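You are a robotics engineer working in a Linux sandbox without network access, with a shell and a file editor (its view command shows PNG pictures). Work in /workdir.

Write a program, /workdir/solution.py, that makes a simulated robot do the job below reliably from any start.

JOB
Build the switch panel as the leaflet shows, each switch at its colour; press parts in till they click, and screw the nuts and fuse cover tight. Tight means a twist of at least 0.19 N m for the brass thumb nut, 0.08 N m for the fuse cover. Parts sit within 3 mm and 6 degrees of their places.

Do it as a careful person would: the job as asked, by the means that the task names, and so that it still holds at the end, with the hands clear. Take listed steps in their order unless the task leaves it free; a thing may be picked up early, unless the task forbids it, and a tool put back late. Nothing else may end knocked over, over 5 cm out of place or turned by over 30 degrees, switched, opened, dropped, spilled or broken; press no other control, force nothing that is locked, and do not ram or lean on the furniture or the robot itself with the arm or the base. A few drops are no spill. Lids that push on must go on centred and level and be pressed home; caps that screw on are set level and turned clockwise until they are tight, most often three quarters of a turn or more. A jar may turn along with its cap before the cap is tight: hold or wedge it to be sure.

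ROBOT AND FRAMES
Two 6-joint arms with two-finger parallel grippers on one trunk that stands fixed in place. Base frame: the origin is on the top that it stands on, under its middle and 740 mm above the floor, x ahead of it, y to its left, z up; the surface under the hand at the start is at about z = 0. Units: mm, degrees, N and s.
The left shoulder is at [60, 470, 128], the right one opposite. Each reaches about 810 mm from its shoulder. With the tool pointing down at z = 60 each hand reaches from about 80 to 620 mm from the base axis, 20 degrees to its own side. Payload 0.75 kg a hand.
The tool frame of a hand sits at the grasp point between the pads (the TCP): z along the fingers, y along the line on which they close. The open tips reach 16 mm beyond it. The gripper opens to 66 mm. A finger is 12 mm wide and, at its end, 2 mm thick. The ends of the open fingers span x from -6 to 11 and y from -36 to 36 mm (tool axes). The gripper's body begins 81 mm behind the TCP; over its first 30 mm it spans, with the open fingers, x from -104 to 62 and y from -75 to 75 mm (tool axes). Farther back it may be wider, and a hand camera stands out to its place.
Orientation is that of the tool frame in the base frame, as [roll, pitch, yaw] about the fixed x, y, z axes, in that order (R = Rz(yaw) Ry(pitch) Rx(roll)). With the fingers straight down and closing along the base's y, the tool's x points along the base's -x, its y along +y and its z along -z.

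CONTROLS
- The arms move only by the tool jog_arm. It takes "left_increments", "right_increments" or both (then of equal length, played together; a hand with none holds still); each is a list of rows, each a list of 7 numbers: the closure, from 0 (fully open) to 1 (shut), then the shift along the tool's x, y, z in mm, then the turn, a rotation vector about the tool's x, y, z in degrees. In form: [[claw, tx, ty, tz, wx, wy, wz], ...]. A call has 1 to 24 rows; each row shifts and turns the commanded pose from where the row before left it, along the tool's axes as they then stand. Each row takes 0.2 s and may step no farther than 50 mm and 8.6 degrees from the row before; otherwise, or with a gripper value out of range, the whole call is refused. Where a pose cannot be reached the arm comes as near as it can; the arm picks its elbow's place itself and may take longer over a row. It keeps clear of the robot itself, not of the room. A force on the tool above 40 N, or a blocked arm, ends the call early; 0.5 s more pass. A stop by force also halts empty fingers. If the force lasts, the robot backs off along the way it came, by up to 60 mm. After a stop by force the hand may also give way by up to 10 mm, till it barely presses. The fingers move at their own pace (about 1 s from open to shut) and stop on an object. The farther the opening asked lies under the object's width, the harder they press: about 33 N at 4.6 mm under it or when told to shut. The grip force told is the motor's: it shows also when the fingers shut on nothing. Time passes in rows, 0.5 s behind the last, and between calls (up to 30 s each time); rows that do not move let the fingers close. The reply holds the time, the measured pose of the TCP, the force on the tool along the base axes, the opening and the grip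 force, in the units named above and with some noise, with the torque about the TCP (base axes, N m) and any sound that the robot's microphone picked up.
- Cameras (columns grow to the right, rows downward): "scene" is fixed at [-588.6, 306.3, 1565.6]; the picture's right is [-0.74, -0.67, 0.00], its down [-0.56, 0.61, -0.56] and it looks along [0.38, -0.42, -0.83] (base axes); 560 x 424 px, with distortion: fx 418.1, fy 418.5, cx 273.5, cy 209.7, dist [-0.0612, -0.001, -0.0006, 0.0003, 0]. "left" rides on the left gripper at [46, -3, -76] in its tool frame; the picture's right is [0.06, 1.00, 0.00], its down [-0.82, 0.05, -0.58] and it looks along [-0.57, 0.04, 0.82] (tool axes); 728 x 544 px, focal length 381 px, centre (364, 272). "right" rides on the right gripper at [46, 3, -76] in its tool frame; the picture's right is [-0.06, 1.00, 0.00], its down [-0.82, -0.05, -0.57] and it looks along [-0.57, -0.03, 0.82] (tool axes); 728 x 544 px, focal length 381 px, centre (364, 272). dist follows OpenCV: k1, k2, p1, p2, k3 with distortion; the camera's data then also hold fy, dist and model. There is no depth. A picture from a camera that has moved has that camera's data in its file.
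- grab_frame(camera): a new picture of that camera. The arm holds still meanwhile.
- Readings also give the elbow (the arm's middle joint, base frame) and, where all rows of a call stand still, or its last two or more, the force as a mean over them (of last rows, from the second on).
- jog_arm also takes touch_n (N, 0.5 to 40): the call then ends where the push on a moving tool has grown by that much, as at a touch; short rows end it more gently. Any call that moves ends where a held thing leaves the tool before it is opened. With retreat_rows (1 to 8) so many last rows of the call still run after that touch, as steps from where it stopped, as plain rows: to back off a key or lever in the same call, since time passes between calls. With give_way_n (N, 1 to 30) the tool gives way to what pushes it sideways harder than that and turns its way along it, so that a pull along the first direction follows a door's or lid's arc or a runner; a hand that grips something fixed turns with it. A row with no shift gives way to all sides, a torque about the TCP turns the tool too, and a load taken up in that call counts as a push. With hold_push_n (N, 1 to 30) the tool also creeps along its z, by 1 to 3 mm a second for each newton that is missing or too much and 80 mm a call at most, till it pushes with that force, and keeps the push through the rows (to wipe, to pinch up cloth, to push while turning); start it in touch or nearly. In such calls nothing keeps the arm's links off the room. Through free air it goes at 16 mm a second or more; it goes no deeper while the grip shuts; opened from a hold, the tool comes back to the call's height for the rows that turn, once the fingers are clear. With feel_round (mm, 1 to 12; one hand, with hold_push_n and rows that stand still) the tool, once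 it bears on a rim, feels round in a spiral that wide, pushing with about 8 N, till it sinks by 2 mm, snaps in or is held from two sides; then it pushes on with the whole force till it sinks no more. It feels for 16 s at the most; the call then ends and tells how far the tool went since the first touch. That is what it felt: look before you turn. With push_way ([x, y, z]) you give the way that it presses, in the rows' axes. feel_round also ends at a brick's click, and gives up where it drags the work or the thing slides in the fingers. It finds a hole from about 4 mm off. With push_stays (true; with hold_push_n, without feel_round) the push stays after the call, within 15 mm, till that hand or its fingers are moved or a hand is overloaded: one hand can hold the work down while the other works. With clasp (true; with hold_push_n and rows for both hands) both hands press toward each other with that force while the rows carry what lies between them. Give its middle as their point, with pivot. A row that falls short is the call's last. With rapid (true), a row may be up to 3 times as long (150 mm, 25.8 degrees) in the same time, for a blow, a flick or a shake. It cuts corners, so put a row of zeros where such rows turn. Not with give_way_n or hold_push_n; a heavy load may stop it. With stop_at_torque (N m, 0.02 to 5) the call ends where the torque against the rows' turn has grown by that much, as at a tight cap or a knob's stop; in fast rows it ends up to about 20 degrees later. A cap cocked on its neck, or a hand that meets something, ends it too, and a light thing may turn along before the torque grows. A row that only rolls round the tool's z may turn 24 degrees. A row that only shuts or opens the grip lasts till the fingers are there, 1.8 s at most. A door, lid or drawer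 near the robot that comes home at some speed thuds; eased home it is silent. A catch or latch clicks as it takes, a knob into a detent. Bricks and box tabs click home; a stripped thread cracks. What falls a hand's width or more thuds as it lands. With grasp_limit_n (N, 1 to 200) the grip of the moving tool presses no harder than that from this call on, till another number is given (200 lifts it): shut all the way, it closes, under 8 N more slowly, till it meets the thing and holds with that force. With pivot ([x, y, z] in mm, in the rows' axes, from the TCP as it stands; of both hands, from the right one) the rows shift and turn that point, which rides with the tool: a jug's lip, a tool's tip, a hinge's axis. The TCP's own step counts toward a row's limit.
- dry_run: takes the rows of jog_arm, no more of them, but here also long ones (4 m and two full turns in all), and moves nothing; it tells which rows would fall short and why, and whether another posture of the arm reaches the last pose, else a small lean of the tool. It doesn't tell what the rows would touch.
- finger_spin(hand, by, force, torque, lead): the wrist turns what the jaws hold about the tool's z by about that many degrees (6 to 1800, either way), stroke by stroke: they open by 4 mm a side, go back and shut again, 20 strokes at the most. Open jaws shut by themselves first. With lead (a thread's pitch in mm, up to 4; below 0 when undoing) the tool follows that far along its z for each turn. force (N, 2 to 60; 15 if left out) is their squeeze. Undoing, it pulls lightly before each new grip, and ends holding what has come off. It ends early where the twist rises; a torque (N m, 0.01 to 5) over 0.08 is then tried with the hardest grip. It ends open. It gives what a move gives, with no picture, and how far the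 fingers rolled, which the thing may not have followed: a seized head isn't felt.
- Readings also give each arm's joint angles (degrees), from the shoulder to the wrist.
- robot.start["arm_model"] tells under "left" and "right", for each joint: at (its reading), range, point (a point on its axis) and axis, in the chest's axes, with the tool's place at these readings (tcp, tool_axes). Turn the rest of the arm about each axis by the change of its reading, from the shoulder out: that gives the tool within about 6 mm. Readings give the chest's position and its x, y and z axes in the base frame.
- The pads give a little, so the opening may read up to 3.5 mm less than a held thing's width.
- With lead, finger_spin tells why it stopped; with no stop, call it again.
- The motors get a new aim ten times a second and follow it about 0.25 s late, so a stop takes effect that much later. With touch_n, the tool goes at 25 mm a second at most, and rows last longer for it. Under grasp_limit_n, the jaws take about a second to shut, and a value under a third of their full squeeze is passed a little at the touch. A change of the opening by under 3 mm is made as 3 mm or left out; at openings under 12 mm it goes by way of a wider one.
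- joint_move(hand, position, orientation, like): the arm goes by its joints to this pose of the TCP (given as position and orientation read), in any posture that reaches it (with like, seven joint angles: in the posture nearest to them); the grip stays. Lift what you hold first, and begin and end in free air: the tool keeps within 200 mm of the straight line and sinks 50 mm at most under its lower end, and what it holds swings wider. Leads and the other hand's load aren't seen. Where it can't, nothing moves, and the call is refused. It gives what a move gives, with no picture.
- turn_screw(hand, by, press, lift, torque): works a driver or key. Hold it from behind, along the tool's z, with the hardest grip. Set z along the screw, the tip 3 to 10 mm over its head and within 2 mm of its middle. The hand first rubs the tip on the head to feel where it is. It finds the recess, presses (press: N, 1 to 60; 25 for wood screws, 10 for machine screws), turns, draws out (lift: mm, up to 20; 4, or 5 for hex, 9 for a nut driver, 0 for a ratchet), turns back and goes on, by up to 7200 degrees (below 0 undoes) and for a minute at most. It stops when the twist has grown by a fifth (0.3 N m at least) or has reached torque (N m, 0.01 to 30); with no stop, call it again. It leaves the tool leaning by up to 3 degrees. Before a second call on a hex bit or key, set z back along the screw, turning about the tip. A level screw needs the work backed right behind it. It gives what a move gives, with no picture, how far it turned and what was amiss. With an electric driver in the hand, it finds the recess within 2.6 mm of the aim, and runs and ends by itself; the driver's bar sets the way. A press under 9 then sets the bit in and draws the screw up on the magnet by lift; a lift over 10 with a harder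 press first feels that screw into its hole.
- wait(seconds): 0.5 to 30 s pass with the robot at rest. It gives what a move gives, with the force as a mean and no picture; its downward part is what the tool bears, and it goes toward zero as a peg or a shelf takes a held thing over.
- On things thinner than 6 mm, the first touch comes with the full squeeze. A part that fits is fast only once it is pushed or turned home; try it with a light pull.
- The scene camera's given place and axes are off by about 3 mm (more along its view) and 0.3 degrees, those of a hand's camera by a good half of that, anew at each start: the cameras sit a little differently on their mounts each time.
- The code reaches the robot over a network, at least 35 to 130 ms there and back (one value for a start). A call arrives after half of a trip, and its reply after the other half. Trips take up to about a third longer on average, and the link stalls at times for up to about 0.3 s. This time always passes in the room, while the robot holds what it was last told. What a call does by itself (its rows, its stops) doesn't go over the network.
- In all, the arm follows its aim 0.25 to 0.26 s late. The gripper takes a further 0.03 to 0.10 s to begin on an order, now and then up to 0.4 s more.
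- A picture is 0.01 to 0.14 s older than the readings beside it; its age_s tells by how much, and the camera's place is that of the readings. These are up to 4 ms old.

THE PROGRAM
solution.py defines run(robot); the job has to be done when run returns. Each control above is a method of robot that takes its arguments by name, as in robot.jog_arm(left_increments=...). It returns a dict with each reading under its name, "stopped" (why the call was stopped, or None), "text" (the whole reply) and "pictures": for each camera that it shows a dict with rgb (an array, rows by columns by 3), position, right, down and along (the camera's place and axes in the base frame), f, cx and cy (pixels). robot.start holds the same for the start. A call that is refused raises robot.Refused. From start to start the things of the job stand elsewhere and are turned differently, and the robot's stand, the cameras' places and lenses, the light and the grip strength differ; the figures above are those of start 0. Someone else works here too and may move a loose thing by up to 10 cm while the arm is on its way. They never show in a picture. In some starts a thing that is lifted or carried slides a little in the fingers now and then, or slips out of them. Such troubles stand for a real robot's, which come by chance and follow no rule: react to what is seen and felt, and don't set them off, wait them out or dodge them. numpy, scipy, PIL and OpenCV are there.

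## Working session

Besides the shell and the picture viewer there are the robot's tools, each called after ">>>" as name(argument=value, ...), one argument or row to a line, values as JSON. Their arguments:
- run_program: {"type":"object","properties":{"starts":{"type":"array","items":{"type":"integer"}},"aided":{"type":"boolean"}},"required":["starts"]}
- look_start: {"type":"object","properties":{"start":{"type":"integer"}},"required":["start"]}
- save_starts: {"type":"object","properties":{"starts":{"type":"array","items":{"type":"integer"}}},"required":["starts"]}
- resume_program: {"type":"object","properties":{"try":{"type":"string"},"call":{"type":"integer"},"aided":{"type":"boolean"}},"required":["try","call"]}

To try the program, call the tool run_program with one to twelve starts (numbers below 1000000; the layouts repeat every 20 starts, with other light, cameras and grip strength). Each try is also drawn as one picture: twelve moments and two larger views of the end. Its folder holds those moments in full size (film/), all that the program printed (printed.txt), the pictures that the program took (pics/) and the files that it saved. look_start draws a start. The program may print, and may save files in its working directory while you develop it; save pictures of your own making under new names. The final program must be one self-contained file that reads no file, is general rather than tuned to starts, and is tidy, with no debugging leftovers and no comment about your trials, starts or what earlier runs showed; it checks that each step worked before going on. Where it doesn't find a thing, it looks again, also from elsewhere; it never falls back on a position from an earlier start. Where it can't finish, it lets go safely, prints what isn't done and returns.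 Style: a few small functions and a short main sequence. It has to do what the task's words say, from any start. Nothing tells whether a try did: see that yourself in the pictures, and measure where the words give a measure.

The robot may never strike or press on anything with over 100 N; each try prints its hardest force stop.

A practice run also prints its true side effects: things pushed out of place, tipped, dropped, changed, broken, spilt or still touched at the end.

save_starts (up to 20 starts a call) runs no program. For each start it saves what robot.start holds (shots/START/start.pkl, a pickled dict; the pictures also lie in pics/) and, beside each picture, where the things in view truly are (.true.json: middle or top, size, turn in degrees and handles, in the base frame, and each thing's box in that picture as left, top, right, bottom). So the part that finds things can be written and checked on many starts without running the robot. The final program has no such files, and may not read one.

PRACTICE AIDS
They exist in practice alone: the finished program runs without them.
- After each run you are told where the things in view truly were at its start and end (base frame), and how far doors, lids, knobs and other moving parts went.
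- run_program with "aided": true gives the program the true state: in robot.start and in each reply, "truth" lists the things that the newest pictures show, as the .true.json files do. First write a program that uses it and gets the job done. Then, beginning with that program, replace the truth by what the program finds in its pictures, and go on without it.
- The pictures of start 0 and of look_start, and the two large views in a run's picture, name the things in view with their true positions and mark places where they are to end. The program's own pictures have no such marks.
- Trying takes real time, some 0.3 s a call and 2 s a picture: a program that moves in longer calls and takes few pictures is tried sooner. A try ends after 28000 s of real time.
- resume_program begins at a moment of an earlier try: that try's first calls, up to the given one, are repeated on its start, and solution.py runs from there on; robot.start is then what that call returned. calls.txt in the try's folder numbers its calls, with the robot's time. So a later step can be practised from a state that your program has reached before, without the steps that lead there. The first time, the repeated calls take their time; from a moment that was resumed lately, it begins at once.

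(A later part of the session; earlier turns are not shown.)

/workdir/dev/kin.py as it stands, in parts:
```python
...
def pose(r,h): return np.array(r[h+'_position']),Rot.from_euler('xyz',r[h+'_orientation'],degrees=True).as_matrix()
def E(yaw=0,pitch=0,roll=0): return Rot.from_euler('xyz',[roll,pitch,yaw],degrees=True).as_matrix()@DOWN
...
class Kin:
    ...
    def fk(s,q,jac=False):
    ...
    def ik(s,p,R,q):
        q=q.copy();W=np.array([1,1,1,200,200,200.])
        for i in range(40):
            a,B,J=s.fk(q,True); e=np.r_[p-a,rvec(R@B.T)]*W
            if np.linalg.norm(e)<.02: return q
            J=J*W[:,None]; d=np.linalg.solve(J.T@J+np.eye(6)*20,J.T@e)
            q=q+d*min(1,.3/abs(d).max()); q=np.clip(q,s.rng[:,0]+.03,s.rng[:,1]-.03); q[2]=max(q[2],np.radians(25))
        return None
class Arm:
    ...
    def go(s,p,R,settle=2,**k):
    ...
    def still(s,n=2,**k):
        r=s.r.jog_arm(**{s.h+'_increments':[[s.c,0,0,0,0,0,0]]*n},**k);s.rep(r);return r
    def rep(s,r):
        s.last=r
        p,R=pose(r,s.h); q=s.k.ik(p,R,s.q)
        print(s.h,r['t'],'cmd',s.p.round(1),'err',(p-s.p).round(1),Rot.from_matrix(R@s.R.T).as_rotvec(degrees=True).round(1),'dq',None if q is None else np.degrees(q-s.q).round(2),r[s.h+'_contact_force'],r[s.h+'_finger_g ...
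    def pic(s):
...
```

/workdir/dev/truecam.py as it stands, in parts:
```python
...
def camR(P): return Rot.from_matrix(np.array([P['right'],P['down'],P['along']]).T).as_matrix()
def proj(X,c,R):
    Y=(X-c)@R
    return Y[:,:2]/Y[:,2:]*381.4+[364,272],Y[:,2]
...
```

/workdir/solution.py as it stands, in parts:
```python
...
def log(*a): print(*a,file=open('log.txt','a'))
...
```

>>> run_program(
  starts=[15],
  aided=true,
)

```text
start 15: the program ran to its end; ended at 54 s after 39 calls; force stops 0; side effects: none; picture: runs/005_start15/film.png
truly, at the start (base frame, mm): led driver middle [352.0, 281.0, 22.0], turned -95.0 degrees; dimmer unit middle [143.0, 246.0, 41.0], turned -160.0 degrees; plywood fascia middle [320.0, 10.0, 37.0], turned -90.0 degrees; terminal block middle [389.0, 30.0, 21.0], turned -81.0 degrees; brass thumb nut middle [413.0, -213.0, 22.0], turned 3.0 degrees; brass thumb nut middle [405.0, -275.0, 22.0], turned 2.0 degrees; red snap-in switch middle [210.0, 225.0, 31.0], turned -90.0 degrees; green snap-in switch middle [210.0, 325.0, 31.0], turned -90.0 degrees; blue snap-in switch middle [210.0, 275.0, 31.0], turned -90.0 degrees; round outlet middle [160.0, -205.0, 33.0], turned -90.0 degrees; dimmer knob middle [225.0, -308.0, 23.0], turned -5.0 degrees; fuse cover middle [357.0, -211.0, 25.0], turned 161.0 degrees; switch panel board middle [270.0, 10.0, 19.0], turned -90.0 degrees; panel housing middle [205.0, 10.0, 42.0], turned -90.0 degrees; switch panel leaflet middle [566.0, -47.0, 133.0], turned -91.0 degrees
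truly, at the end (base frame, mm): led driver middle [352.0, 281.0, 22.0], turned -95.0 degrees; dimmer unit middle [143.0, 246.0, 41.0], turned -160.0 degrees; plywood fascia middle [320.0, 10.0, 37.0], turned -90.0 degrees; fuse middle [160.0, -258.0, 35.0], turned -90.0 degrees; terminal block middle [389.0, 30.0, 21.0], turned -81.0 degrees; brass thumb nut middle [413.0, -213.0, 22.0], turned 3.0 degrees; brass thumb nut middle [405.0, -275.0, 22.0], turned 2.0 degrees; red snap-in switch middle [210.0, 225.0, 31.0], turned -90.0 degrees; green snap-in switch middle [210.0, 325.0, 31.0], turned -90.0 degrees; blue snap-in switch middle [210.0, 275.0, 31.0], turned -90.0 degrees; round outlet middle [160.0, -205.0, 33.0], turned -90.0 degrees; dimmer knob middle [225.0, -308.0, 23.0], turned -5.0 degrees; fuse cover middle [357.0, -211.0, 25.0], turned 161.0 degrees; switch panel board middle [270.0, 10.0, 19.0], turned -90.0 degrees; panel housing middle [205.0, 10.0, 42.0], turned -90.0 degrees; switch panel leaflet middle [566.0, -47.0, 133.0], turned -91.0 degrees
```

```bash
cd /workdir; python3 -c "
import pickle,cv2,numpy as np
L=pickle.load(open('runs/005_start15/log.pkl','rb'))
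print([P['read'][P['h']+'_finger_gap'] for P in L], L[-1]['read']['right_finger_gap'])
g=lambda i:(255*(L[i]['rgb'][...,::-1]/255)**.6).astype(np.uint8)
cv2.imwrite('pics/m.png',np.vstack([np.hstack([g(i) for i in r]) for r in[(0,2),(4,12),(13,16)]]))
"
```

```text
[66.0, 50.0, 33.0, 17.0, 0.0, 65.6, 66.0, 50.0, 33.0, 17.0, 0.0, 66.0, 65.6, 65.6, 65.6, 65.6, 65.6, 65.6] 26.0
```

View /workdir/pics/m.png

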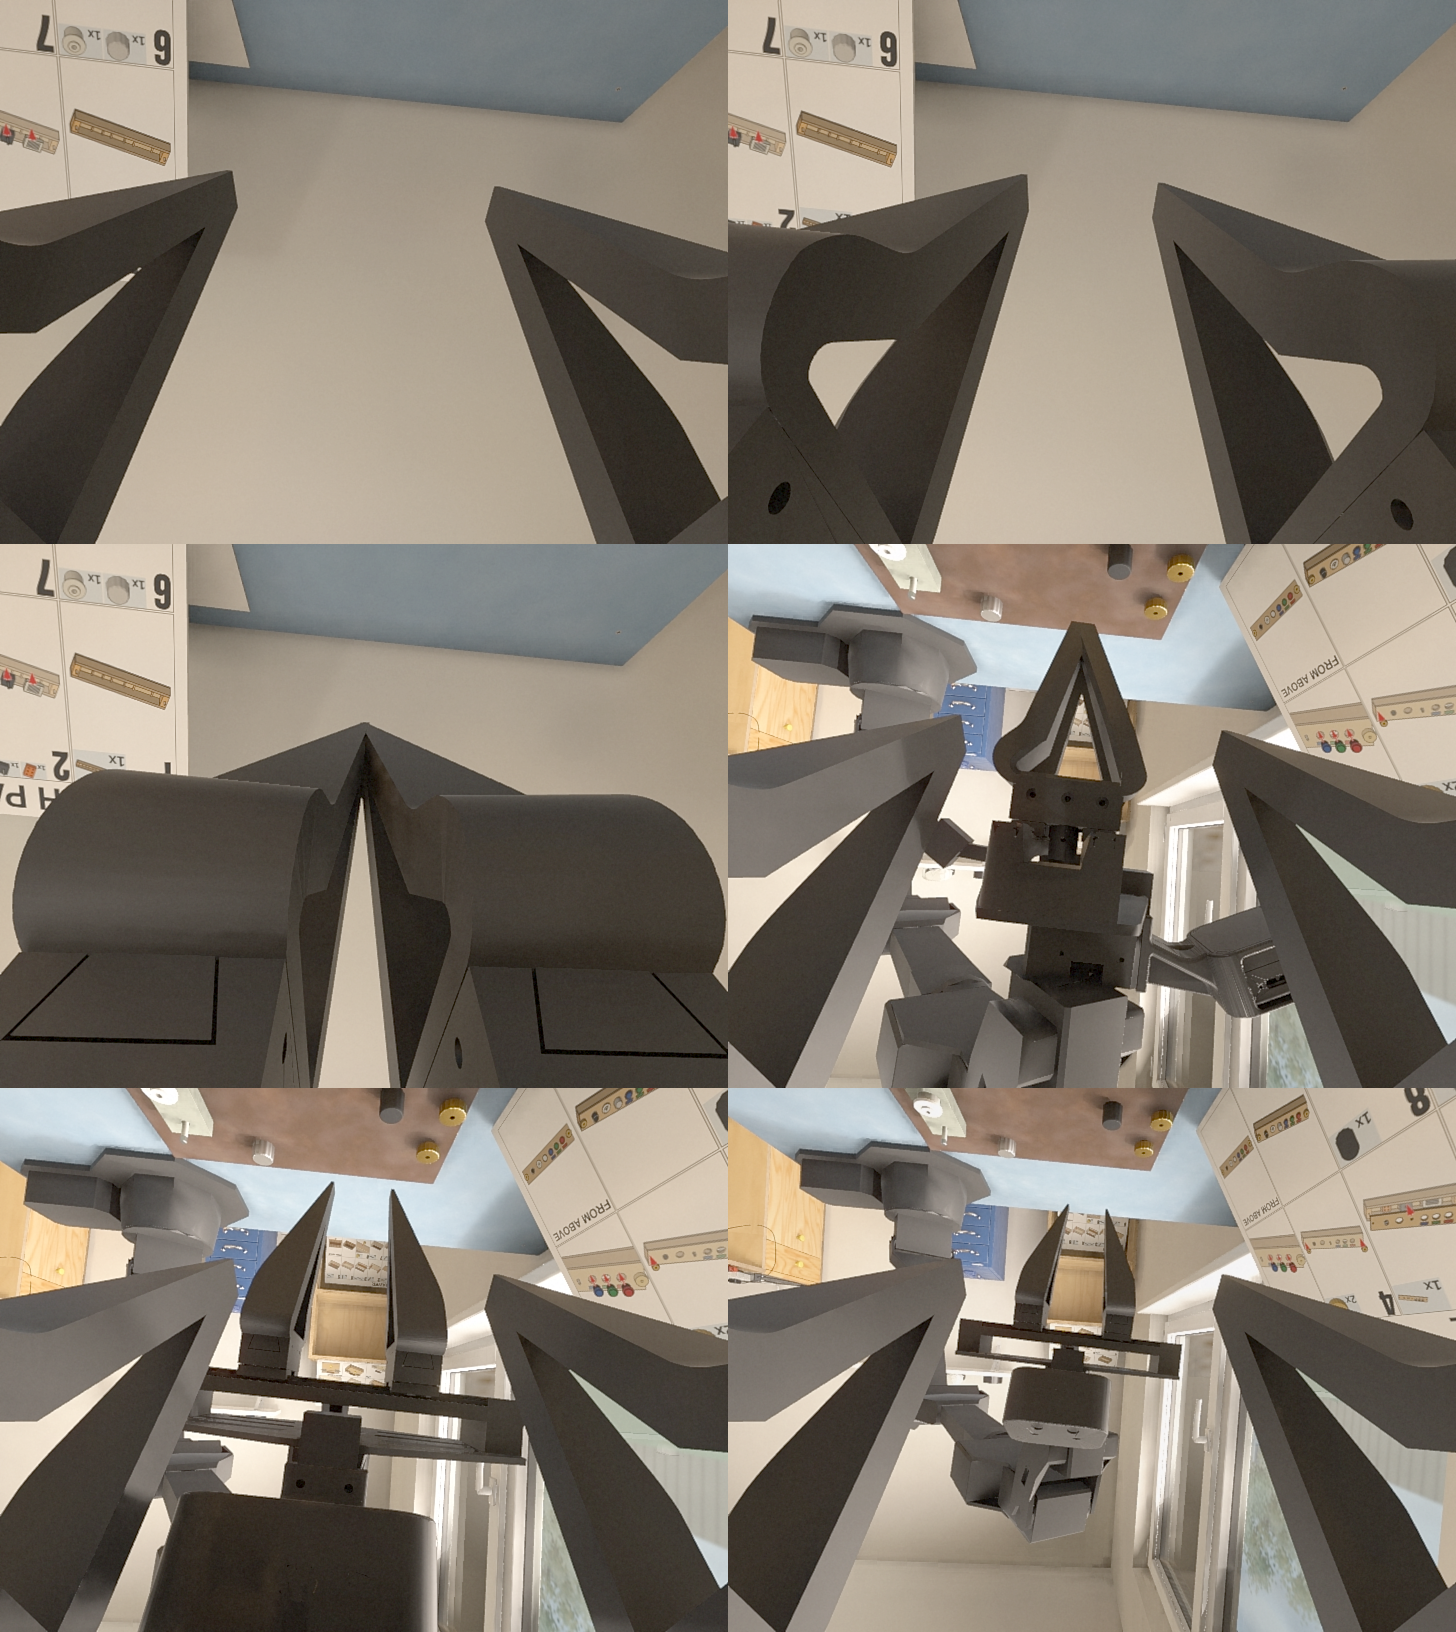

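```bash
cd /workdir; cat > dev/fing.py <<'E'
import sys; sys.path.insert(0,'/workdir/dev')
from truecam import *
np.set_printoptions(suppress=True,linewidth=200,precision=1)
L=pickle.load(open('runs/005_start15/log.pkl','rb'))
P=L[0];p,T=pose(P['read'],'left');c=T.T@(P['position']-p);R=T.T@camR(P);print(c)
def tri(n,obs):
    r=least_squares(lambda x:np.concatenate([proj(np.array([[x[0],x[3]+s*(x[1]+g/2),x[2]]]),c,R)[0][0]-(u,v) for s,g,u,v in obs]),np.zeros(4))
    print(n,r.x,r.fun.std().round(2))
tri('near',[(-1,66,232,171),(-1,33,299,175),(1,66,496,186),(1,33,430,182),(1,0,366,179)])
tri('far',[(-1,66,237,207),(-1,33,300,210),(1,66,485,221),(1,33,424,217)])
tri('V',[(-1,66,205,227),(-1,33,280,232),(1,66,518,245),(1,33,446,241)])
tri('bump',[(-1,33,118,235),(1,33,605,262),(-1,0,316,244),(1,0,430,251)])
tri('dip',[(-1,66,28,246),(-1,33,177,251),(1,33,543,272),(1,66,692,279),(-1,0,330,261),(1,0,410,265)])
tri('inknee',[(-1,66,36,331),(-1,33,167,339),(1,66,681,359),(1,33,549,355)])
tri('hole',[(-1,33,51,497),(1,33,674,514),(-1,0,284,505),(1,0,459,508)])
# side view of the right hand
for i,pl,uv in((12,1,[(344,78),(365,80),(280,190),(265,215),(280,238),(405,175),(419,225),(263,278),(248,362),(205,290),(228,275),(245,295),(222,323),(392,288),(424,325),(560,370),(560,470)]),(13,0,[(333,94),(391,100),(250,205),(243,240),(440,210),(447,255),(307,240),(385,245),(525,318),(320,130),(310,130)])):
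    P=L[i];p,T=pose(P['read'],'right');cc=T.T@(P['position']-p);RR=T.T@camR(P);o=[]
    for u in uv:
        d=RR@np.r_[(np.array(u)-[364,272])/381.4,1];o.append((cc+d*(15-cc[pl])/d[pl]))
    o=np.array(o);o-=(o[0]+o[1])/2;print(o[:,[1-pl,2]].round().tolist())
E
python3 dev/fing.py
```

```text
[ 47.1  -2.2 -77. ]
near [11.6  0.  14.6  0.3] 0.4
far [ 1.7  0.  14.9  0.1] 0.24
V [ 4.7  2.1 -2.4  0.3] 0.43
bump [ 29.6   5.  -48.2  -0.6] 2.38
dip [ 23.4   4.4 -41.1  -0.3] 2.6
inknee [ 12.1   7.6 -43.1   0. ] 2.43
hole [ 17.    6.4 -63.9   0.2] 0.63
[[5.0, 0.0], [-5.0, -0.0], [29.0, -52.0], [34.0, -64.0], [27.0, -73.0], [-24.0, -42.0], [-31.0, -64.0], [33.0, -90.0], [36.0, -125.0], [56.0, -97.0], [48.0, -90.0], [40.0, -98.0], [48.0, -110.0], [-21.0, -91.0], [-35.0, -106.0], [-94.0, -122.0], [-94.0, -163.0]]
[[-163.0, 93.0], [163.0, -93.0], [-35.0, 4.0], [-33.0, -0.0], [68.0, -23.0], [63.0, -15.0], [-98.0, 11.0], [157.0, -32.0], [40.0, -7.0], [-114.0, 52.0], [-88.0, 39.0]]
```

```bash
mkdir -p /workdir/src; cd /workdir; cat > src/a_geometry.py <<'E'
import itertools

import cv2
import numpy as np
from scipy.spatial.transform import Rotation

X, Y, Z = np.eye(3)
DOWN = np.diag([-1.0, 1.0, -1.0])


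# ---------------------------------------------------------------- poses

def rot(vector):
    """Rotation matrix of a rotation vector in degrees."""
    return cv2.Rodrigues(np.radians(np.asarray(vector, float)))[0]


def rotvec(matrix):
    return Rotation.from_matrix(matrix[:3, :3]).as_rotvec(degrees=True)


def frame(position=(0, 0, 0), axes=np.eye(3)):
    pose = np.eye(4)
    pose[:3, :3], pose[:3, 3] = axes, position
    return pose


def inv(pose):
    return frame(-pose[:3, :3].T @ pose[:3, 3], pose[:3, :3].T)


def apply(pose, points):
    return np.asarray(points, float) @ pose[:3, :3].T + pose[:3, 3]


def shifted(pose, by):
    return frame(pose[:3, 3] + by, pose[:3, :3])


def nudged(pose, twist):
    """The pose shifted by twist[:3] and turned about its own origin by twist[3:]."""
    return frame(pose[:3, 3] + twist[:3], rot(twist[3:]) @ pose[:3, :3])


def twist_between(pose, goal):
    return np.r_[goal[:3, 3] - pose[:3, 3], rotvec(goal[:3, :3] @ pose[:3, :3].T)]


def norm(vectors):
    return np.linalg.norm(vectors, axis=-1)


def unit(vectors):
    return vectors / np.maximum(norm(vectors), 1e-9)[..., None]


def angle(a, b):
    return np.degrees(np.arccos(np.clip(unit(a) @ unit(b), -1, 1)))


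def swing(a, b):
    """The shortest rotation that takes direction a to direction b."""
    return rot(unit(np.cross(a, b)) * angle(a, b))
E
cat > dev/vis0.py <<'E'
import sys,pickle
exec(open('/workdir/src/a_geometry.py').read())
np.set_printoptions(suppress=True,linewidth=200,precision=2)
class Shape:
    def __init__(s): s.edges=np.zeros((0,6)); s.boxes=[]; s.tubes=[]
    def line(s,a,b):
        a,b=np.array(a,float),np.array(b,float); n=int(norm(b-a)/1.5+1.37)
        pts=a+np.outer((np.arange(n)+.5)/n,b-a)
        s.edges=np.vstack([s.edges,np.c_[pts,np.tile(unit(b-a),(n,1))]]); return s
    def rect(s,x,y,sx,sy,z):
        c=[(x+i*sx/2,y+j*sy/2,z) for i,j in((1,1),(1,-1),(-1,-1),(-1,1))]
        for i in range(4): s.line(c[i-1],c[i])
        return s
    def ring(s,x,y,d,z):
        a=np.linspace(0,2*np.pi,int(d*2+12.37),endpoint=False); c,n=np.cos(a),np.sin(a)
        s.edges=np.vstack([s.edges,np.c_[x+c*d/2,y+n*d/2,z+0*a,-n,c,0*a]]); return s
    def block(s,x,y,sx,sy,z0,z1):
        s.boxes.append(np.array([[x-sx/2,y-sy/2,z0],[x+sx/2,y+sy/2,z1]])); return s
    def box(s,x,y,sx,sy,z0,z1,foot=False):
        s.block(x,y,sx,sy,z0,z1).rect(x,y,sx,sy,z1)
        if foot:
            s.rect(x,y,sx,sy,z0)
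            for i,j in itertools.product((-.5,.5),repeat=2): s.line((x+i*sx,y+j*sy,z0),(x+i*sx,y+j*sy,z1))
        return s
    def tube(s,x,y,d,z0,z1,foot=False):
        s.tubes.append((x,y,d/2,z0,z1)); s.ring(x,y,d,z1)
        return s.ring(x,y,d,z0) if foot else s
    def outline(s,eye):
        o=[s.edges]
        for x,y,r,z0,z1 in s.tubes:
            d=np.hypot(eye[0]-x,eye[1]-y)
            if d>r:
                z=np.linspace(z0+.5,z1-.5,int(z1-z0+.63))
                for a in np.arctan2(eye[1]-y,eye[0]-x)+np.arccos(r/d)*np.array([1,-1]):
                    o.append(np.c_[x+r*np.cos(a)+0*z,y+r*np.sin(a)+0*z,z,0*z,0*z,1+0*z])
        return np.vstack(o)
    def hides(s,eye,pts,m=.15):
        d=pts-eye; d=np.where(abs(d)<1e-9,1e-9,d); h=np.zeros(len(pts),bool)
        for lo,hi in s.boxes:
            a,b=(lo+m-eye)/d,(hi-m-eye)/d
            h|=np.maximum(np.minimum(a,b).max(1),0)<np.minimum(np.maximum(a,b).min(1),1)
        for x,y,r,z0,z1 in s.tubes:
            e=eye[:2]-(x,y); A=(d[:,:2]**2).sum(1); mid=-(d[:,:2]@e)/A; half=np.sqrt(np.maximum(mid**2-(e@e-(r-m)**2)/A,0))
            a,b=(z0+m-eye[2])/d[:,2],(z1-m-eye[2])/d[:,2]
            h|=np.maximum(np.maximum(mid-half,np.minimum(a,b)),0)<np.minimum(np.minimum(mid+half,np.maximum(a,b)),1)
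        return h
FING=np.array([(-2.5,7.5,0,2,16),(-22,20,4.2,22,-40),(-28,28,5,24,-49),(-22,24,7,25,-70)])
def readpose(r,h): return frame(r[h+'_position'],Rotation.from_euler('xyz',r[h+'_orientation'],degrees=True).as_matrix())
def campose(P): return frame(P['position'],Rotation.from_matrix(np.array([P['right'],P['down'],P['along']]).T).as_matrix())
def project(cam,pts):
    p=apply(inv(cam),pts); return p[:,:2]/np.maximum(p[:,2:],1)*381.4+[363.5,271.5]
def fingermask(mount,gap):
    m=np.ones((544,728),np.uint8)
    for sg in(1,-1):
        for i in range(3):
            pts=[(x,sg*(y+gap/2),r[4]) for r in FING[i:i+2] for x in r[:2] for y in r[2:4]]
            cv2.fillConvexPoly(m,cv2.convexHull(project(mount,pts).astype(np.int32)),0)
    return m
def visible(cam,shape,free,cell=3):
    e=shape.outline(cam[:3,3]); uv=project(cam,e[:,:3])
    i=np.flatnonzero((uv>4).all(1)&(uv<(723,539)).all(1)&(apply(inv(cam),e[:,:3])[:,2]>10))
    i=i[free[uv[i,1].astype(int),uv[i,0].astype(int)]>0]
    i=i[~shape.hides(cam[:3,3],e[i,:3])]
    _,k=np.unique((uv[i]//cell)@[1,1000],return_index=True)
    return i[k],e[i[k]]
def normals(cam,e):
    uv=project(cam,e[:,:3]); t=unit(project(cam,e[:,:3]+e[:,3:]*.1)-uv); return uv,t,np.c_[-t[:,1],t[:,0]]
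def steps(img,uv,t,n,W):
    k=np.arange(-W-2,W+3); pr=0
    for a in(-2,0,2):
        g=(uv+a*t)[:,None]+k[None,:,None]*n[:,None]
        pr=pr+cv2.remap(img,g.astype(np.float32),None,cv2.INTER_LINEAR,borderMode=cv2.BORDER_REPLICATE)/3
    g=norm(pr[:,2:]-pr[:,:-2]); a,b,c=g[:,:-2],g[:,1:-1],g[:,2:]
    off=k[2:-2]+np.clip(.5*(a-c)/np.minimum(a-2*b+c,-1e-6),-.5,.5)
    rel=b/(norm(pr[:,2:-2])+60)
    return off,np.where((b>=a)&(b>c),rel**2/(rel**2+.08**2),0)
def match(off,st,d,sig):
    w=st*np.exp(-.5*((off-d[:,None])/sig)**2); W=w.sum(1)
    return (w*off).sum(1)/np.maximum(W,1e-9),W/(W+.3)
def jac(cam,e,n):
    u=project(cam,e[:,:3]); return np.stack([((project(nudged(cam,d*.01),e[:,:3])-u)*n).sum(1)*100 for d in np.eye(6)],1)
def coarse(img,cam,shape,free,R=50):
    g=cv2.GaussianBlur(img,(0,0),1.5); l=np.log(g+20)
    gx,gy=cv2.Sobel(l,-1,1,0)/8,cv2.Sobel(l,-1,0,1)/8; maps=[]
    for a in np.arange(8)*np.pi/8:
        m=norm(gx*np.cos(a)+gy*np.sin(a))-norm(gy*np.cos(a)-gx*np.sin(a)); m=np.clip(m/.06,0,1)*free
        m=cv2.GaussianBlur(m,(0,0),3)-cv2.GaussianBlur(m,(0,0),12)*.7
        maps.append(np.pad(m,R+2))
    maps=np.array(maps);best=(-1e9,);k=np.arange(-R,R+1,3)
    for roll in np.arange(-9,9.1,1.5):
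        c=cam@frame(axes=rot(Z*roll)); _,e=visible(c,shape,free,8); uv,t,n=normals(c,e)
        b=np.round(np.arctan2(n[:,1],n[:,0])/np.pi*8).astype(int)%8; J=jac(c,e,np.array([1,0]))[:,3:]@c[:3,:2],jac(c,e,np.array([0,1]))[:,3:]@c[:3,:2]
        G=np.array(list(itertools.product(np.arange(-7,7.1,.4),repeat=2)))
        u=np.clip(uv[:,0,None]+J[0]@G.T+R+2,0,maps.shape[2]-1).astype(int);v=np.clip(uv[:,1,None]+J[1]@G.T+R+2,0,maps.shape[1]-1).astype(int)
        sc=maps[b[:,None],v,u].mean(0); i=sc.argmax()
        if sc[i]>best[0]: best=(sc[i],c@frame(axes=rot([*G[i],0])))
    return best[1]
def fitcam(img,cam,shape,free,sched=(10,5,2.5,1.2),sd=np.array([5,5,5,3,3,3.])):
    c0=cam
    for sig in sched:
        _,e=visible(cam,shape,free); uv,t,n=normals(cam,e); off,st=steps(img,uv,t,n,int(2.5*sig+2)); J=jac(cam,e,n); x=np.zeros(6); x0=twist_between(c0,cam)
        for it in range(8):
            r,w=match(off,st,J@x,sig); w=w/(sig**2*4)
            H=J.T@(J*w[:,None])+np.diag(sd**-2); x=np.linalg.solve(H,J.T@(w*r)-x0/sd**2)
        cam=nudged(cam,x)
    return cam,match(off,st,J@x,1)[1].mean(),np.linalg.inv(H)
def draw(rgb,cam,shape,free,sc=1):
    im=cv2.resize(rgb[...,::-1].astype(np.uint8),None,fx=sc,fy=sc,interpolation=cv2.INTER_CUBIC)
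    for u,v in (project(cam,visible(cam,shape,free)[1][:,:3])+.5)*sc: im[int(v),int(u)]=(0,255,0)
    return im
E
cat > dev/ba.py <<'E'
exec(open('/workdir/dev/vis0.py').read())
G=dict(zf=43,ft=6,hz=55,wi=40,li=244,ds=20.5,y1=95,y2=63,y3=31,yd=-4,dd=8,yo=-43,do=23,yf=-87,df=14,zh=51,dh=7,ys=131,dst=6,dstud=5,zstud=68,
 lx=71,lsx=8,lsy=22,r1=97.5,r2=42.5,r3=15.5,r4=-23.5,r5=-49,r6=-80,rz=25,rw=3,kz=33,kx=40,ky=140,oz=33,ox=40,oy=90,oc=-240,bz=15,
 sz=21,sx=36,sy=30,syc=97,sw=12,ex=36,ey=147)
def build(g):
    s=Shape(); g=type('g',(),g)
    s.box(0,0,320,720,0,g.bz)
    s.box(-60,265,g.kx,g.ky,15,g.kz).box(-110,g.oc,g.ox,g.oy,15,g.oz)
    s.rect(-65,0,58,280,g.hz).rect(-65,0,g.wi,g.li,g.hz)
    for k in(1,-1):
        s.block(-65+k*(29+g.wi/2)/2,0,29-g.wi/2,280,15,g.hz).block(-65,k*(140+g.li/2)/2,58,140-g.li/2,15,g.hz)
        s.tube(-65,k*g.ys,g.dstud,g.hz,g.zstud).ring(50,k*g.ys,g.dst,g.zf)
        s.box(-65,k*g.ey,g.ex,g.sw,15,g.sz)
        for j in(1,-1): s.box(-65+j*g.sx,k*g.syc,g.sw,g.sy,15,g.sz)
    for y in(g.r1,g.r2,g.r3,g.r4,g.r5,g.r6):
        for k in(1,-1): s.line((-84,y+k*g.rw/2,g.rz),(-46,y+k*g.rw/2,g.rz))
    s.box(50,0,58,280,g.zf-g.ft,g.zf,True)
    for y in(g.y1,g.y2,g.y3): s.ring(50,y,g.ds,g.zf).rect(g.lx,y,g.lsx,g.lsy,g.zf)
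    s.ring(50,g.yd,g.dd,g.zf).ring(50,g.yo,g.do,g.zf).tube(50,g.yf,g.df,g.zf,g.zh,True).ring(50,g.yf,g.dh,g.zh)
    return s
if __name__=='__main__':
  V=[];S=build(G)
  for st in(16,6,1):
    for P in pickle.load(open(f'runs/004_start{st}/log.pkl','rb')):
        b=[t for t in P['truth'] if 'board' in t['name']][0]['centre']; B=frame([b[0],b[1],0]); h=P['h']
        tool=readpose(P['read'],h); mount=inv(tool)@campose(P)
        free=cv2.erode(fingermask(mount,66),np.ones((41,41))); img=cv2.GaussianBlur(P['rgb'].astype(np.float32),(0,0),.7)
        c0=inv(B)@campose(P)
        if len(visible(c0,S,free)[0])<250: continue
        cam,sc,C=fitcam(img,coarse(img,shifted(c0,[5,3,2]),S,free),S,free)
        V.append(dict(st=st,h=h,img=img,free=free,cam=cam,c0=c0,mount=mount,B=B,read=P['read'],sc=sc,cmd=P['cmd']))
  print([round(float(v['sc']),2) for v in V])
  V=[v for v in V if v['sc']>.38]; K=list(G)
  for sig in(4,3,3,2,2,1.5,1.5,1,1,1,1):
    S=build(G); Sk=[build({**G,k:G[k]+1e-5}) for k in K]; H=np.eye(len(K))*1.;g=np.zeros(len(K));keep=[]
    for v in V:
        cam=v['cam']; i,e=visible(cam,S,v['free']); uv,t,n=normals(cam,e); off,st=steps(v['img'],uv,t,n,int(2.5*sig+2)); r,w=match(off,st,0*uv[:,0],sig)
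        Jc=jac(cam,e,n); Jg=np.stack([((project(cam,s.outline(cam[:3,3])[i,:3])-uv)*n).sum(1)*1e5 for s in Sk],1)
        A=np.linalg.inv(Jc.T@(Jc*w[:,None])+np.eye(6)*.1); Bm=Jc.T@(Jg*w[:,None]); a=Jc.T@(w*r)
        H+=Jg.T@(Jg*w[:,None])-Bm.T@A@Bm; g+=Jg.T@(w*r)-Bm.T@A@a; keep.append((A,Bm,a)); v['sc']=w.mean();v['C']=A
    d=np.linalg.solve(H,g)*1.3
    for k,x in zip(K,d): G[k]+=x
    for v,(A,Bm,a) in zip(V,keep): v['cam']=nudged(v['cam'],A@(a-Bm@d))
  print({k:round(float(x),2) for k,x in G.items()})
  S=build(G)
  for v in V:
    tw=twist_between(v['c0']@inv(v['mount']),v['cam']@inv(v['mount']))
    if v['st']!=6: print(v['st'],v['h'][0],'%.2f'%v['sc'],tw.round(1),np.array(v['read'][v['h']+'_joint angles'])[[0,1,3,4,5,6]].round().astype(int))
  cv2.imwrite('pics/m.png',np.vstack([np.hstack([draw(V[i]['img'],V[i]['cam'],S,V[i]['free']) for i in r]) for r in((2,4),)]))
  pickle.dump([{k:x for k,x in v.items() if k not in('img','free')} for v in V],open('dev/ba.pkl','wb'))
E
time python3 dev/ba.py
```

```text
[0.71, 0.7, 0.64, 0.61, 0.61, 0.61, 0.61, 0.63, 0.71, 0.7, 0.69, 0.68, 0.74, 0.64, 0.66, 0.7, 0.65, 0.59, 0.56, 0.6, 0.56, 0.58, 0.58, 0.72, 0.45, 0.67, 0.66, 0.64, 0.63, 0.55, 0.59, 0.64, 0.61, 0.7, 0.67, 0.6, 0.61, 0.61, 0.57, 0.59, 0.61, 0.68, 0.68, 0.51, 0.57, 0.7, 0.63, 0.62, 0.7, 0.69, 0.6, 0.61, 0.66, 0.59, 0.63, 0.61, 0.55, 0.67, 0.57, 0.56, 0.66, 0.56, 0.61, 0.42, 0.65, 0.55, 0.61, 0.7, 0.71, 0.55, 0.6, 0.6, 0.61, 0.57, 0.67, 0.57, 0.47, 0.56, 0.71, 0.75, 0.68, 0.52, 0.69, 0.67, 0.73, 0.7, 0.63, 0.61, 0.65, 0.59, 0.63, 0.66, 0.71, 0.49, 0.66, 0.65, 0.67, 0.63, 0.65, 0.66]
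{'zf': 44.44, 'ft': 6.14, 'hz': 54.36, 'wi': 40.11, 'li': 244.07, 'ds': 19.41, 'y1': 95.94, 'y2': 63.95, 'y3': 32.0, 'yd': -3.96, 'dd': 6.9, 'yo': -41.91, 'do': 21.85, 'yf': -85.93, 'df': 14.11, 'zh': 52.29, 'dh': 6.29, 'ys': 130.84, 'dst': 5.14, 'dstud': 4.14, 'zstud': 69.32, 'lx': 70.1, 'lsx': 7.93, 'lsy': 21.9, 'r1': 97.82, 'r2': 42.96, 'r3': 15.56, 'r4': -23.54, 'r5': -48.84, 'r6': -79.79, 'rz': 22.48, 'rw': 3.16, 'kz': 34.24, 'kx': 39.93, 'ky': 139.86, 'oz': 32.01, 'ox': 40.1, 'oy': 90.13, 'oc': -239.99, 'bz': 15.75, 'sz': 22.26, 'sx': 34.79, 'sy': 29.91, 'syc': 98.39, 'sw': 13.82, 'ex': 35.96, 'ey': 147.67}
16 l 0.72 [ 1.4  3.8  1.6 -0.9  2.  -3.3] [ 36  11  73  16 116  40]
16 l 0.72 [ 2.   5.4  0.1  0.4  2.1 -3.3] [ 52  28  49   7 117  25]
16 l 0.72 [ 2.8  6.3 -1.5  1.2  1.8 -2.9] [57 21 81  0 79 57]
16 l 0.69 [ 1.5  6.5 -1.8  1.4  1.6 -2.8] [ 57  21  85   0  74 -32]
16 l 0.69 [ 2.2  6.9 -1.8  1.5  1.6 -2.9] [ 61  33  65   0  82 -29]
16 l 0.70 [ 3.5  6.5 -1.8  1.4  1.7 -2.9] [61 34 65  0 81 61]
16 l 0.71 [ 3.4  6.3 -0.8  0.8  1.7 -3.3] [61 49 38  9 98 61]
16 l 0.69 [ 7.1  8.1 -3.2  3.2  1.2 -1.6] [ 74  36  68 -30  71  82]
16 l 0.76 [ 2.2  5.1 -1.7  1.1  1.8 -2.9] [49 36 61  0 83 50]
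16 l 0.76 [ 2.2  2.8 -3.7  1.5  0.4 -2.6] [ 44  21  99  20  29 -30]
16 l 0.74 [ 1.5  5.3 -1.7  1.   1.9 -2.8] [ 48   5 105   0  70  48]
16 l 0.73 [ 1.4  5.  -1.5  0.8  1.9 -2.7] [ 45   5 112   0  63  45]
16 l 0.74 [ 2.7  4.7 -4.1  1.9  0.9 -2.3] [ 45 -10 136   1  24  -1]
16 l 0.73 [ 4.   7.3 -2.1  2.1  1.3 -2.6] [72 22 83 -4 71 53]
16 l 0.73 [ 8.9  7.7 -4.1  3.1 -0.6 -1.3] [ 77  11 110 -34  34  57]
16 r 0.72 [ 1.1 -0.6  1.  -1.8 -1.5  0.1] [ 27   3  84  12 115  30]
16 r 0.69 [ 1.9  1.3  1.1 -1.3 -2.   0. ] [ 46  13  72   5 110  17]
16 r 0.69 [ 0.6  0.5  2.2 -1.  -2.   0.9] [50  9 99  0 73 51]
16 r 0.66 [ 2.8  1.1  2.1 -1.  -2.   1.1] [ 50  10 102   0  68 -39]
16 r 0.65 [ 2.7  2.   1.9 -0.9 -2.1  1. ] [ 56  20  88   0  73 -34]
16 r 0.66 [ 0.2  0.8  2.2 -0.7 -2.   1. ] [56 20 88  0 73 56]
16 r 0.65 [ 0.2  0.5  0.7 -0.8 -2.1  0.6] [56 30 72  8 84 54]
16 r 0.65 [-2.4  3.7  3.4 -0.2 -2.   1.8] [ 70  21  92 -33  61  85]
16 r 0.74 [ 0.4  0.3  1.7 -1.2 -2.   0.8] [44 24 81  0 75 43]
16 r 0.45 [ 0.9  1.1 -1.1 -0.3  3.7  0.8] [ 35  13 111  31  28 -49]
16 r 0.71 [ 0.7 -0.8  2.7 -1.3 -1.8  1.1] [ 38  -5 117   0  68  37]
16 r 0.70 [ 0.8 -0.8  2.9 -1.1 -1.8  1.4] [ 43  -8 128   0  60  43]
16 r 0.68 [-1.2 -0.4  3.3 -1.  -1.7  1.5] [ 43 -25 149   3  26  -4]
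16 r 0.68 [ 0.6 -1.6  3.4 -1.1 -1.5  1.6] [ 36 -21 145  -2  50  17]
16 r 0.57 [ 2.9 -2.4  1.9 -1.6 -1.1  1.5] [ 23 -36 165  36  23 -52]
16 r 0.59 [ 3.1 -3.3  1.6 -1.8 -0.3  2.3] [ 14 -24 157  49  24 -73]
16 r 0.70 [-0.1  2.6  2.1 -0.4 -2.1  1. ] [ 69  16 101  -5  60  51]
16 r 0.67 [ 1.5  2.5  0.   0.3 -1.6  3.5] [ 74   6 125 -44  25  66]
1 l 0.72 [ 5.7  2.7 -4.6  5.1 -4.  -1.4] [ 40 -10  98  17 110  43]
1 l 0.72 [ 7.9 -0.5 -2.8  3.4 -5.3 -1.3] [ 60   5  82   8 106  32]
1 l 0.72 [ 7.7 -1.6 -1.   2.8 -5.3 -3.4] [ 66   3 105   0  71  66]
1 l 0.69 [ 9.9 -1.  -0.8  2.6 -5.  -3.9] [ 66   5 108   0  66 -23]
1 l 0.70 [ 9.1 -1.9 -1.3  2.4 -5.2 -3.5] [ 70  16  94   0  70 -20]
1 l 0.70 [ 6.1 -2.4 -1.4  2.4 -5.4 -3.5] [70 16 93  0 71 70]
1 l 0.69 [ 4.9 -1.  -4.1  2.6 -5.4 -3. ] [68 25 79  9 80 66]
1 l 0.72 [  2.7 -11.5   6.4   1.2  -5.6  -3.7] [ 84  22  91 -33  68  96]
1 l 0.55 [13.3 -1.2  7.9  3.   5.2 -4.1] [56 17 93  0 70 56]
1 l 0.48 [-1.9 -3.7 -1.5  3.5  1.7 -5. ] [ 50   3 124  18  20 -25]
1 l 0.59 [13.1  0.6 -0.6  3.6 -1.8 -3.7] [ 57 -14 126   0  67  56]
1 l 0.75 [ 7.8  1.6 -0.3  3.6 -4.3 -4.5] [ 53 -14 134   0  60  53]
1 l 0.76 [ 4.1 -3.9  0.6  3.  -4.3 -4.7] [ 58 -32 153 -13  30  23]
1 l 0.74 [ 7.2 -4.5  0.6  0.9 -5.2 -4.5] [ 86   2 119  -6  57  69]
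1 l 0.53 [ 2.  -2.9 -0.5  0.9 -6.9 -3.2] [ 98  -4 137 -52  37  93]
1 l 0.72 [12.3 -4.6  1.4  0.8 -5.5 -4. ] [ 87 -27 140  -6  63  69]
1 l 0.72 [  4.5 -13.4   8.1  -1.4  -4.8  -4.4] [113 -37 156 -42  55  91]
1 r 0.74 [ 1.2 -5.6  8.2 -3.8 -0.1 -2.8] [ 44  -8  96  18 109  47]
1 r 0.73 [ 2.3 -5.6  8.3 -2.8 -1.1 -3.5] [ 61   9  78   8 106  33]
1 r 0.70 [ 1.1 -3.7  7.2 -1.7 -0.7 -3.3] [ 67   7 101   0  73  67]
1 r 0.71 [ 4.3 -5.4  7.  -1.8 -0.3 -3.2] [ 68   8 104   0  67 -22]
1 r 0.69 [ 4.1 -5.3  7.2 -1.8 -0.5 -3.4] [ 71  20  88   0  73 -19]
1 r 0.69 [ 0.7 -3.6  7.6 -1.6 -0.7 -3.4] [71 20 88  0 73 71]
1 r 0.69 [ 0.9 -3.9  7.6 -2.4 -0.6 -3.1] [69 30 72  9 82 67]
1 r 0.69 [ 0.6 -0.6  8.2  0.9 -1.5 -3.9] [ 84  26  84 -32  70  95]
1 r 0.74 [ 0.  -3.2  6.5 -2.  -0.4 -3.4] [57 20 88  0 72 57]
1 r 0.47 [ 0.3 -4.9  4.4 -0.9  8.6 -2.1] [ 52   6 120  13  20 -19]
1 r 0.70 [ 1.2 -3.9  7.  -1.8 -0.3 -3.1] [ 59 -10 123   0  67  59]
1 r 0.69 [ 1.6 -3.3  7.3 -1.6 -0.5 -3. ] [ 67 -11 131   0  60  67]
1 r 0.72 [ 3.6 -3.8  5.7  0.2  0.1 -3.2] [ 80 -26 149 -31  35  58]
1 r 0.69 [ 2.2 -2.4  7.3 -0.7 -0.9 -3.1] [ 91  -4 131  -7  51  75]
1 r 0.69 [ 1.8  1.5  8.9  2.3 -0.4 -3.3] [109  -8 147 -56  39 108]
1 r 0.68 [ 3.6 -6.4  4.4 -0.6  1.9 -1.6] [ 56 -13 146 -29  14  37]
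real	1m15.549s
user	1m50.346s
sys	0m4.436s
```

View /workdir/pics/m.png

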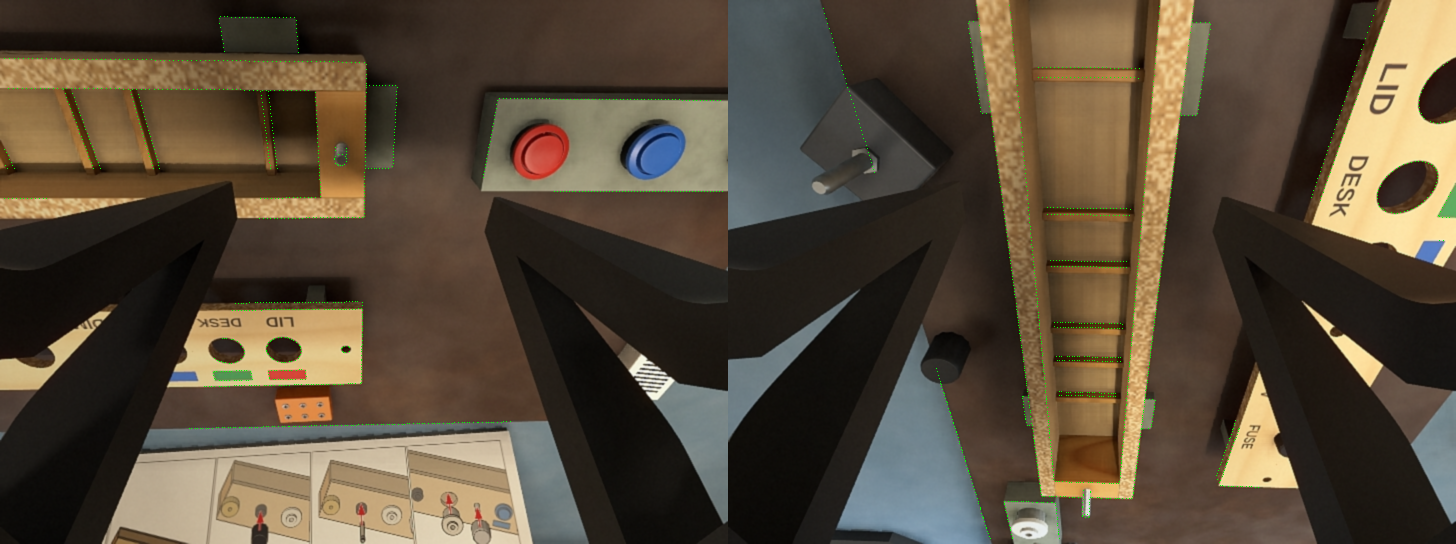

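```bash
cd /workdir
cat > dev/errfit.py <<'E'
exec(open('/workdir/dev/vis0.py').read())
sys.path.insert(0,'dev'); import kin
from scipy.optimize import least_squares
V=pickle.load(open('dev/ba.pkl','rb'))
for st in(16,6,1):
  for h in('left','right'):
    K=kin.Kin(pickle.load(open(f'shots/{st}/start.pkl','rb')),h)
    W=[v for v in V if v['st']==st and v['h']==h and v['sc']>.62]
    for v in W:
        T=readpose(v['read'],h); v['q']=K.ik(T[:3,3],T[:3,:3],np.radians(v['read'][h+'_joint angles'])[kin.USE]); v['true']=v['B']@shifted(v['cam'],[0,0,-1.3])
        v['lev']=K.fk(v['q'],True)[2][2]; v['sg']=np.tanh(np.degrees(v['q']-v['cmd'][2])/.2)
    for name,use in(('joint+mount',[0,1]),('+sag',[0,1,2]),('+base',[0,1,3]),('+sag+base',[0,1,2,3]),('+sag+lash',[0,1,2,4]),('+sag+gsign',[0,1,2,5]),('all',range(6))):
        def res(x,pr=True):
            y=np.zeros((6,6)); y[list(use)]=x.reshape(-1,6); o=[]
            for v in W:
                T=frame(*K.fk(v['q']+np.radians(y[0]+y[2]*v['lev']/400+y[4]*v['sg']+y[5]*np.tanh(v['lev']/20))))
                c=frame(y[3,:3],rot(y[3,3:]))@T@nudged(v['mount'],y[1]); M=frame([0,-25,100])
                o.append(twist_between(c@M,v['true']@M)*[1,1,1,4,4,4])
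            return np.r_[np.ravel(o),x*.05] if pr else np.array(o)/[1,1,1,4,4,4]
        r=least_squares(res,np.zeros(6*len(use)),loss='soft_l1',max_nfev=25)
        print(st,h,len(W),name,res(r.x,False).std(0),r.x.round(1).tolist() if name in('+sag+base','all') and st!=6 else '')
E
python3 dev/errfit.py
```

```text
16 left 15 joint+mount [0.48 1.09 0.62 0.16 0.14 0.06] 
16 left 15 +sag [0.4  1.13 0.26 0.16 0.14 0.06] 
16 left 15 +base [0.16 0.11 0.15 0.06 0.06 0.04] 
16 left 15 +sag+base [0.17 0.09 0.16 0.06 0.06 0.04] [-1.1, 0.0, 0.4, 0.8, 1.6, -1.8, -0.5, 0.2, 2.5, -0.0, 0.1, 1.3, -0.0, -0.0, -0.0, -0.3, -0.0, -0.0, 0.6, 2.4, 1.3, -0.1, -0.1, -0.9]
16 left 15 +sag+lash [0.35 1.08 0.28 0.17 0.13 0.07] 
16 left 15 +sag+gsign [0.41 1.06 0.24 0.16 0.15 0.06] 
16 left 15 all [0.16 0.13 0.15 0.05 0.05 0.03] [-1.1, 0.0, 0.2, 0.8, 1.6, -1.8, -0.5, 0.3, 2.4, -0.0, 0.1, 1.4, 0.0, -0.1, 0.0, -0.1, 0.4, -0.0, 0.6, 2.2, 1.5, -0.1, -0.1, -0.9, 0.0, 0.0, 0.0, -0.0, 0.0, 0.0, -0.0, -0.0, -0.2, -0.0, -0.1, -0.0]
16 right 15 joint+mount [1.92 0.88 0.75 0.15 0.09 0.36] 
16 right 15 +sag [1.94 0.76 0.79 0.12 0.11 0.33] 
16 right 15 +base [1.61 0.4  0.62 0.13 0.08 0.34] 
16 right 15 +sag+base [1.69 0.37 0.61 0.13 0.08 0.33] [0.7, 0.2, 0.1, -2.0, -0.8, -0.1, 0.9, -1.7, -3.2, -0.1, 0.0, 0.3, 0.0, 0.0, -0.1, 0.8, 0.3, -0.1, -0.4, 2.2, -2.5, -0.2, -0.3, -0.2]
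16 right 15 +sag+lash [1.91 0.76 0.76 0.12 0.12 0.31] 
16 right 15 +sag+gsign [1.9  0.76 0.78 0.13 0.1  0.33] 
16 right 15 all [1.67 0.37 0.61 0.12 0.07 0.33] [0.6, 0.1, 0.1, -2.0, -0.8, -0.0, 0.9, -1.6, -3.4, -0.1, 0.0, 0.3, 0.0, -0.1, 0.1, 0.6, 0.0, -0.1, -0.3, 2.2, -2.6, -0.2, -0.3, -0.1, 0.0, -0.0, -0.0, -0.0, -0.0, -0.0, -0.0, -0.1, -0.1, 0.0, 0.0, -2.8]
6 left 13 joint+mount [0.95 0.6  0.97 0.18 0.18 0.26] 
6 left 13 +sag [0.92 0.5  0.58 0.16 0.22 0.26] 
6 left 13 +base [0.21 0.46 0.51 0.15 0.12 0.26] 
6 left 13 +sag+base [0.18 0.5  0.52 0.14 0.12 0.26] 
6 left 13 +sag+lash [0.87 0.46 0.62 0.16 0.22 0.26] 
6 left 13 +sag+gsign [0.93 0.48 0.58 0.17 0.21 0.26] 
6 left 13 all [0.18 0.43 0.55 0.15 0.1  0.25] 
6 right 14 joint+mount [1.55 0.78 0.91 0.17 0.11 0.23] 
6 right 14 +sag [1.67 0.63 0.9  0.16 0.12 0.16] 
6 right 14 +base [1.41 0.39 0.28 0.08 0.08 0.2 ] 
6 right 14 +sag+base [1.44 0.39 0.29 0.09 0.06 0.18] 
6 right 14 +sag+lash [1.65 0.57 0.89 0.14 0.13 0.15] 
6 right 14 +sag+gsign [1.64 0.59 0.91 0.15 0.12 0.17] 
6 right 14 all [1.38 0.39 0.32 0.08 0.07 0.19] 
1 left 13 joint+mount [1.52 1.31 1.2  0.14 0.15 0.11] 
1 left 13 +sag [1.54 1.16 0.72 0.18 0.2  0.09] 
1 left 13 +base [0.14 0.23 0.3  0.05 0.03 0.08] 
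1 left 13 +sag+base [0.14 0.21 0.3  0.05 0.03 0.08] [1.3, -0.1, 0.4, -5.7, -0.2, -0.2, 2.1, 0.7, -0.2, -0.0, -0.2, -0.3, -0.0, 0.0, 0.1, 0.1, 0.1, 0.0, -0.8, -5.0, -3.9, 0.5, -0.2, -0.4]
1 left 13 +sag+lash [1.36 1.17 0.62 0.16 0.23 0.08] 
1 left 13 +sag+gsign [1.54 1.02 0.68 0.21 0.19 0.08] 
1 left 13 all [0.1  0.2  0.29 0.05 0.03 0.07] [1.3, -0.0, 0.2, -5.8, -0.1, -0.4, 2.0, 0.5, -0.4, -0.0, -0.2, -0.6, 0.0, 0.0, 0.2, -0.2, 0.2, 0.0, -0.8, -5.0, -4.3, 0.5, -0.2, -0.4, 0.0, 0.0, 0.0, -0.0, 0.0, 0.0, -0.0, 0.0, -0.2, 0.0, -0.0, 0.1]
1 right 15 joint+mount [0.39 0.83 0.61 0.19 0.27 0.31] 
1 right 15 +sag [0.4  0.8  0.48 0.19 0.24 0.3 ] 
1 right 15 +base [0.39 0.67 0.5  0.09 0.26 0.3 ] 
1 right 15 +sag+base [0.37 0.63 0.5  0.09 0.25 0.31] [0.2, -0.1, -0.9, -1.5, 2.3, 1.9, 2.5, 0.8, -4.1, -0.2, -0.0, 2.2, -0.0, 0.1, 0.1, -0.2, -0.5, -0.1, 0.0, -0.3, -3.4, -0.3, 0.4, 0.2]
1 right 15 +sag+lash [0.42 0.83 0.47 0.18 0.23 0.3 ] 
1 right 15 +sag+gsign [0.43 0.8  0.5  0.18 0.23 0.31] 
1 right 15 all [0.42 0.56 0.55 0.06 0.23 0.32] [0.2, -0.0, -0.4, -1.6, 2.3, 2.1, 2.6, 0.7, -4.0, -0.2, -0.0, 2.0, -0.0, 0.1, 0.2, -0.3, -2.7, 0.0, 0.0, -0.2, -2.8, -0.3, 0.4, 0.2, -0.0, 0.0, 0.0, -0.0, -0.0, -0.0, 0.0, 0.0, 0.4, 0.0, 0.3, 0.5]
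```

```bash
cd /workdir
sed -i 's/q\[2\]=max(q\[2\],np.radians(25))/q[2]=max(q[2],np.radians(14))/; s/        print(s.h,r\[/        log(s.h,r[/' dev/kin.py; echo "def log(*a): print(*a,file=open('log.txt','a'))" >> dev/kin.py; cat dev/kin.py > solution.py; cat >> solution.py <<'E'
def run(robot):
    np.set_printoptions(suppress=True,linewidth=200)
    A=Arm(robot,'left')
    A.go([350,200,200],E()); p=np.array([400,200,100.]); A.go(p,E(),0)
    for i in range(3): A.still(3)
    for ax in range(3):
        log('axis',ax)
        for d in [1]*6+[-1]*8:
            p=p+np.eye(3)[ax]*d; A.go(p,E(),0)
    log(robot.dry_run(left_increments=[[0,0,0,1,0,0,0]])['text'])
    A.c=1; A.still(8); log('press')
    for z in (45,40,35,30,25,20,15,10,5,5,15,25,35,45,60):
        r=A.go([400,200,z],E(),3); log('   ',r['left_mean force'],r['left_moment'])
E
```

```text
(no output)
```

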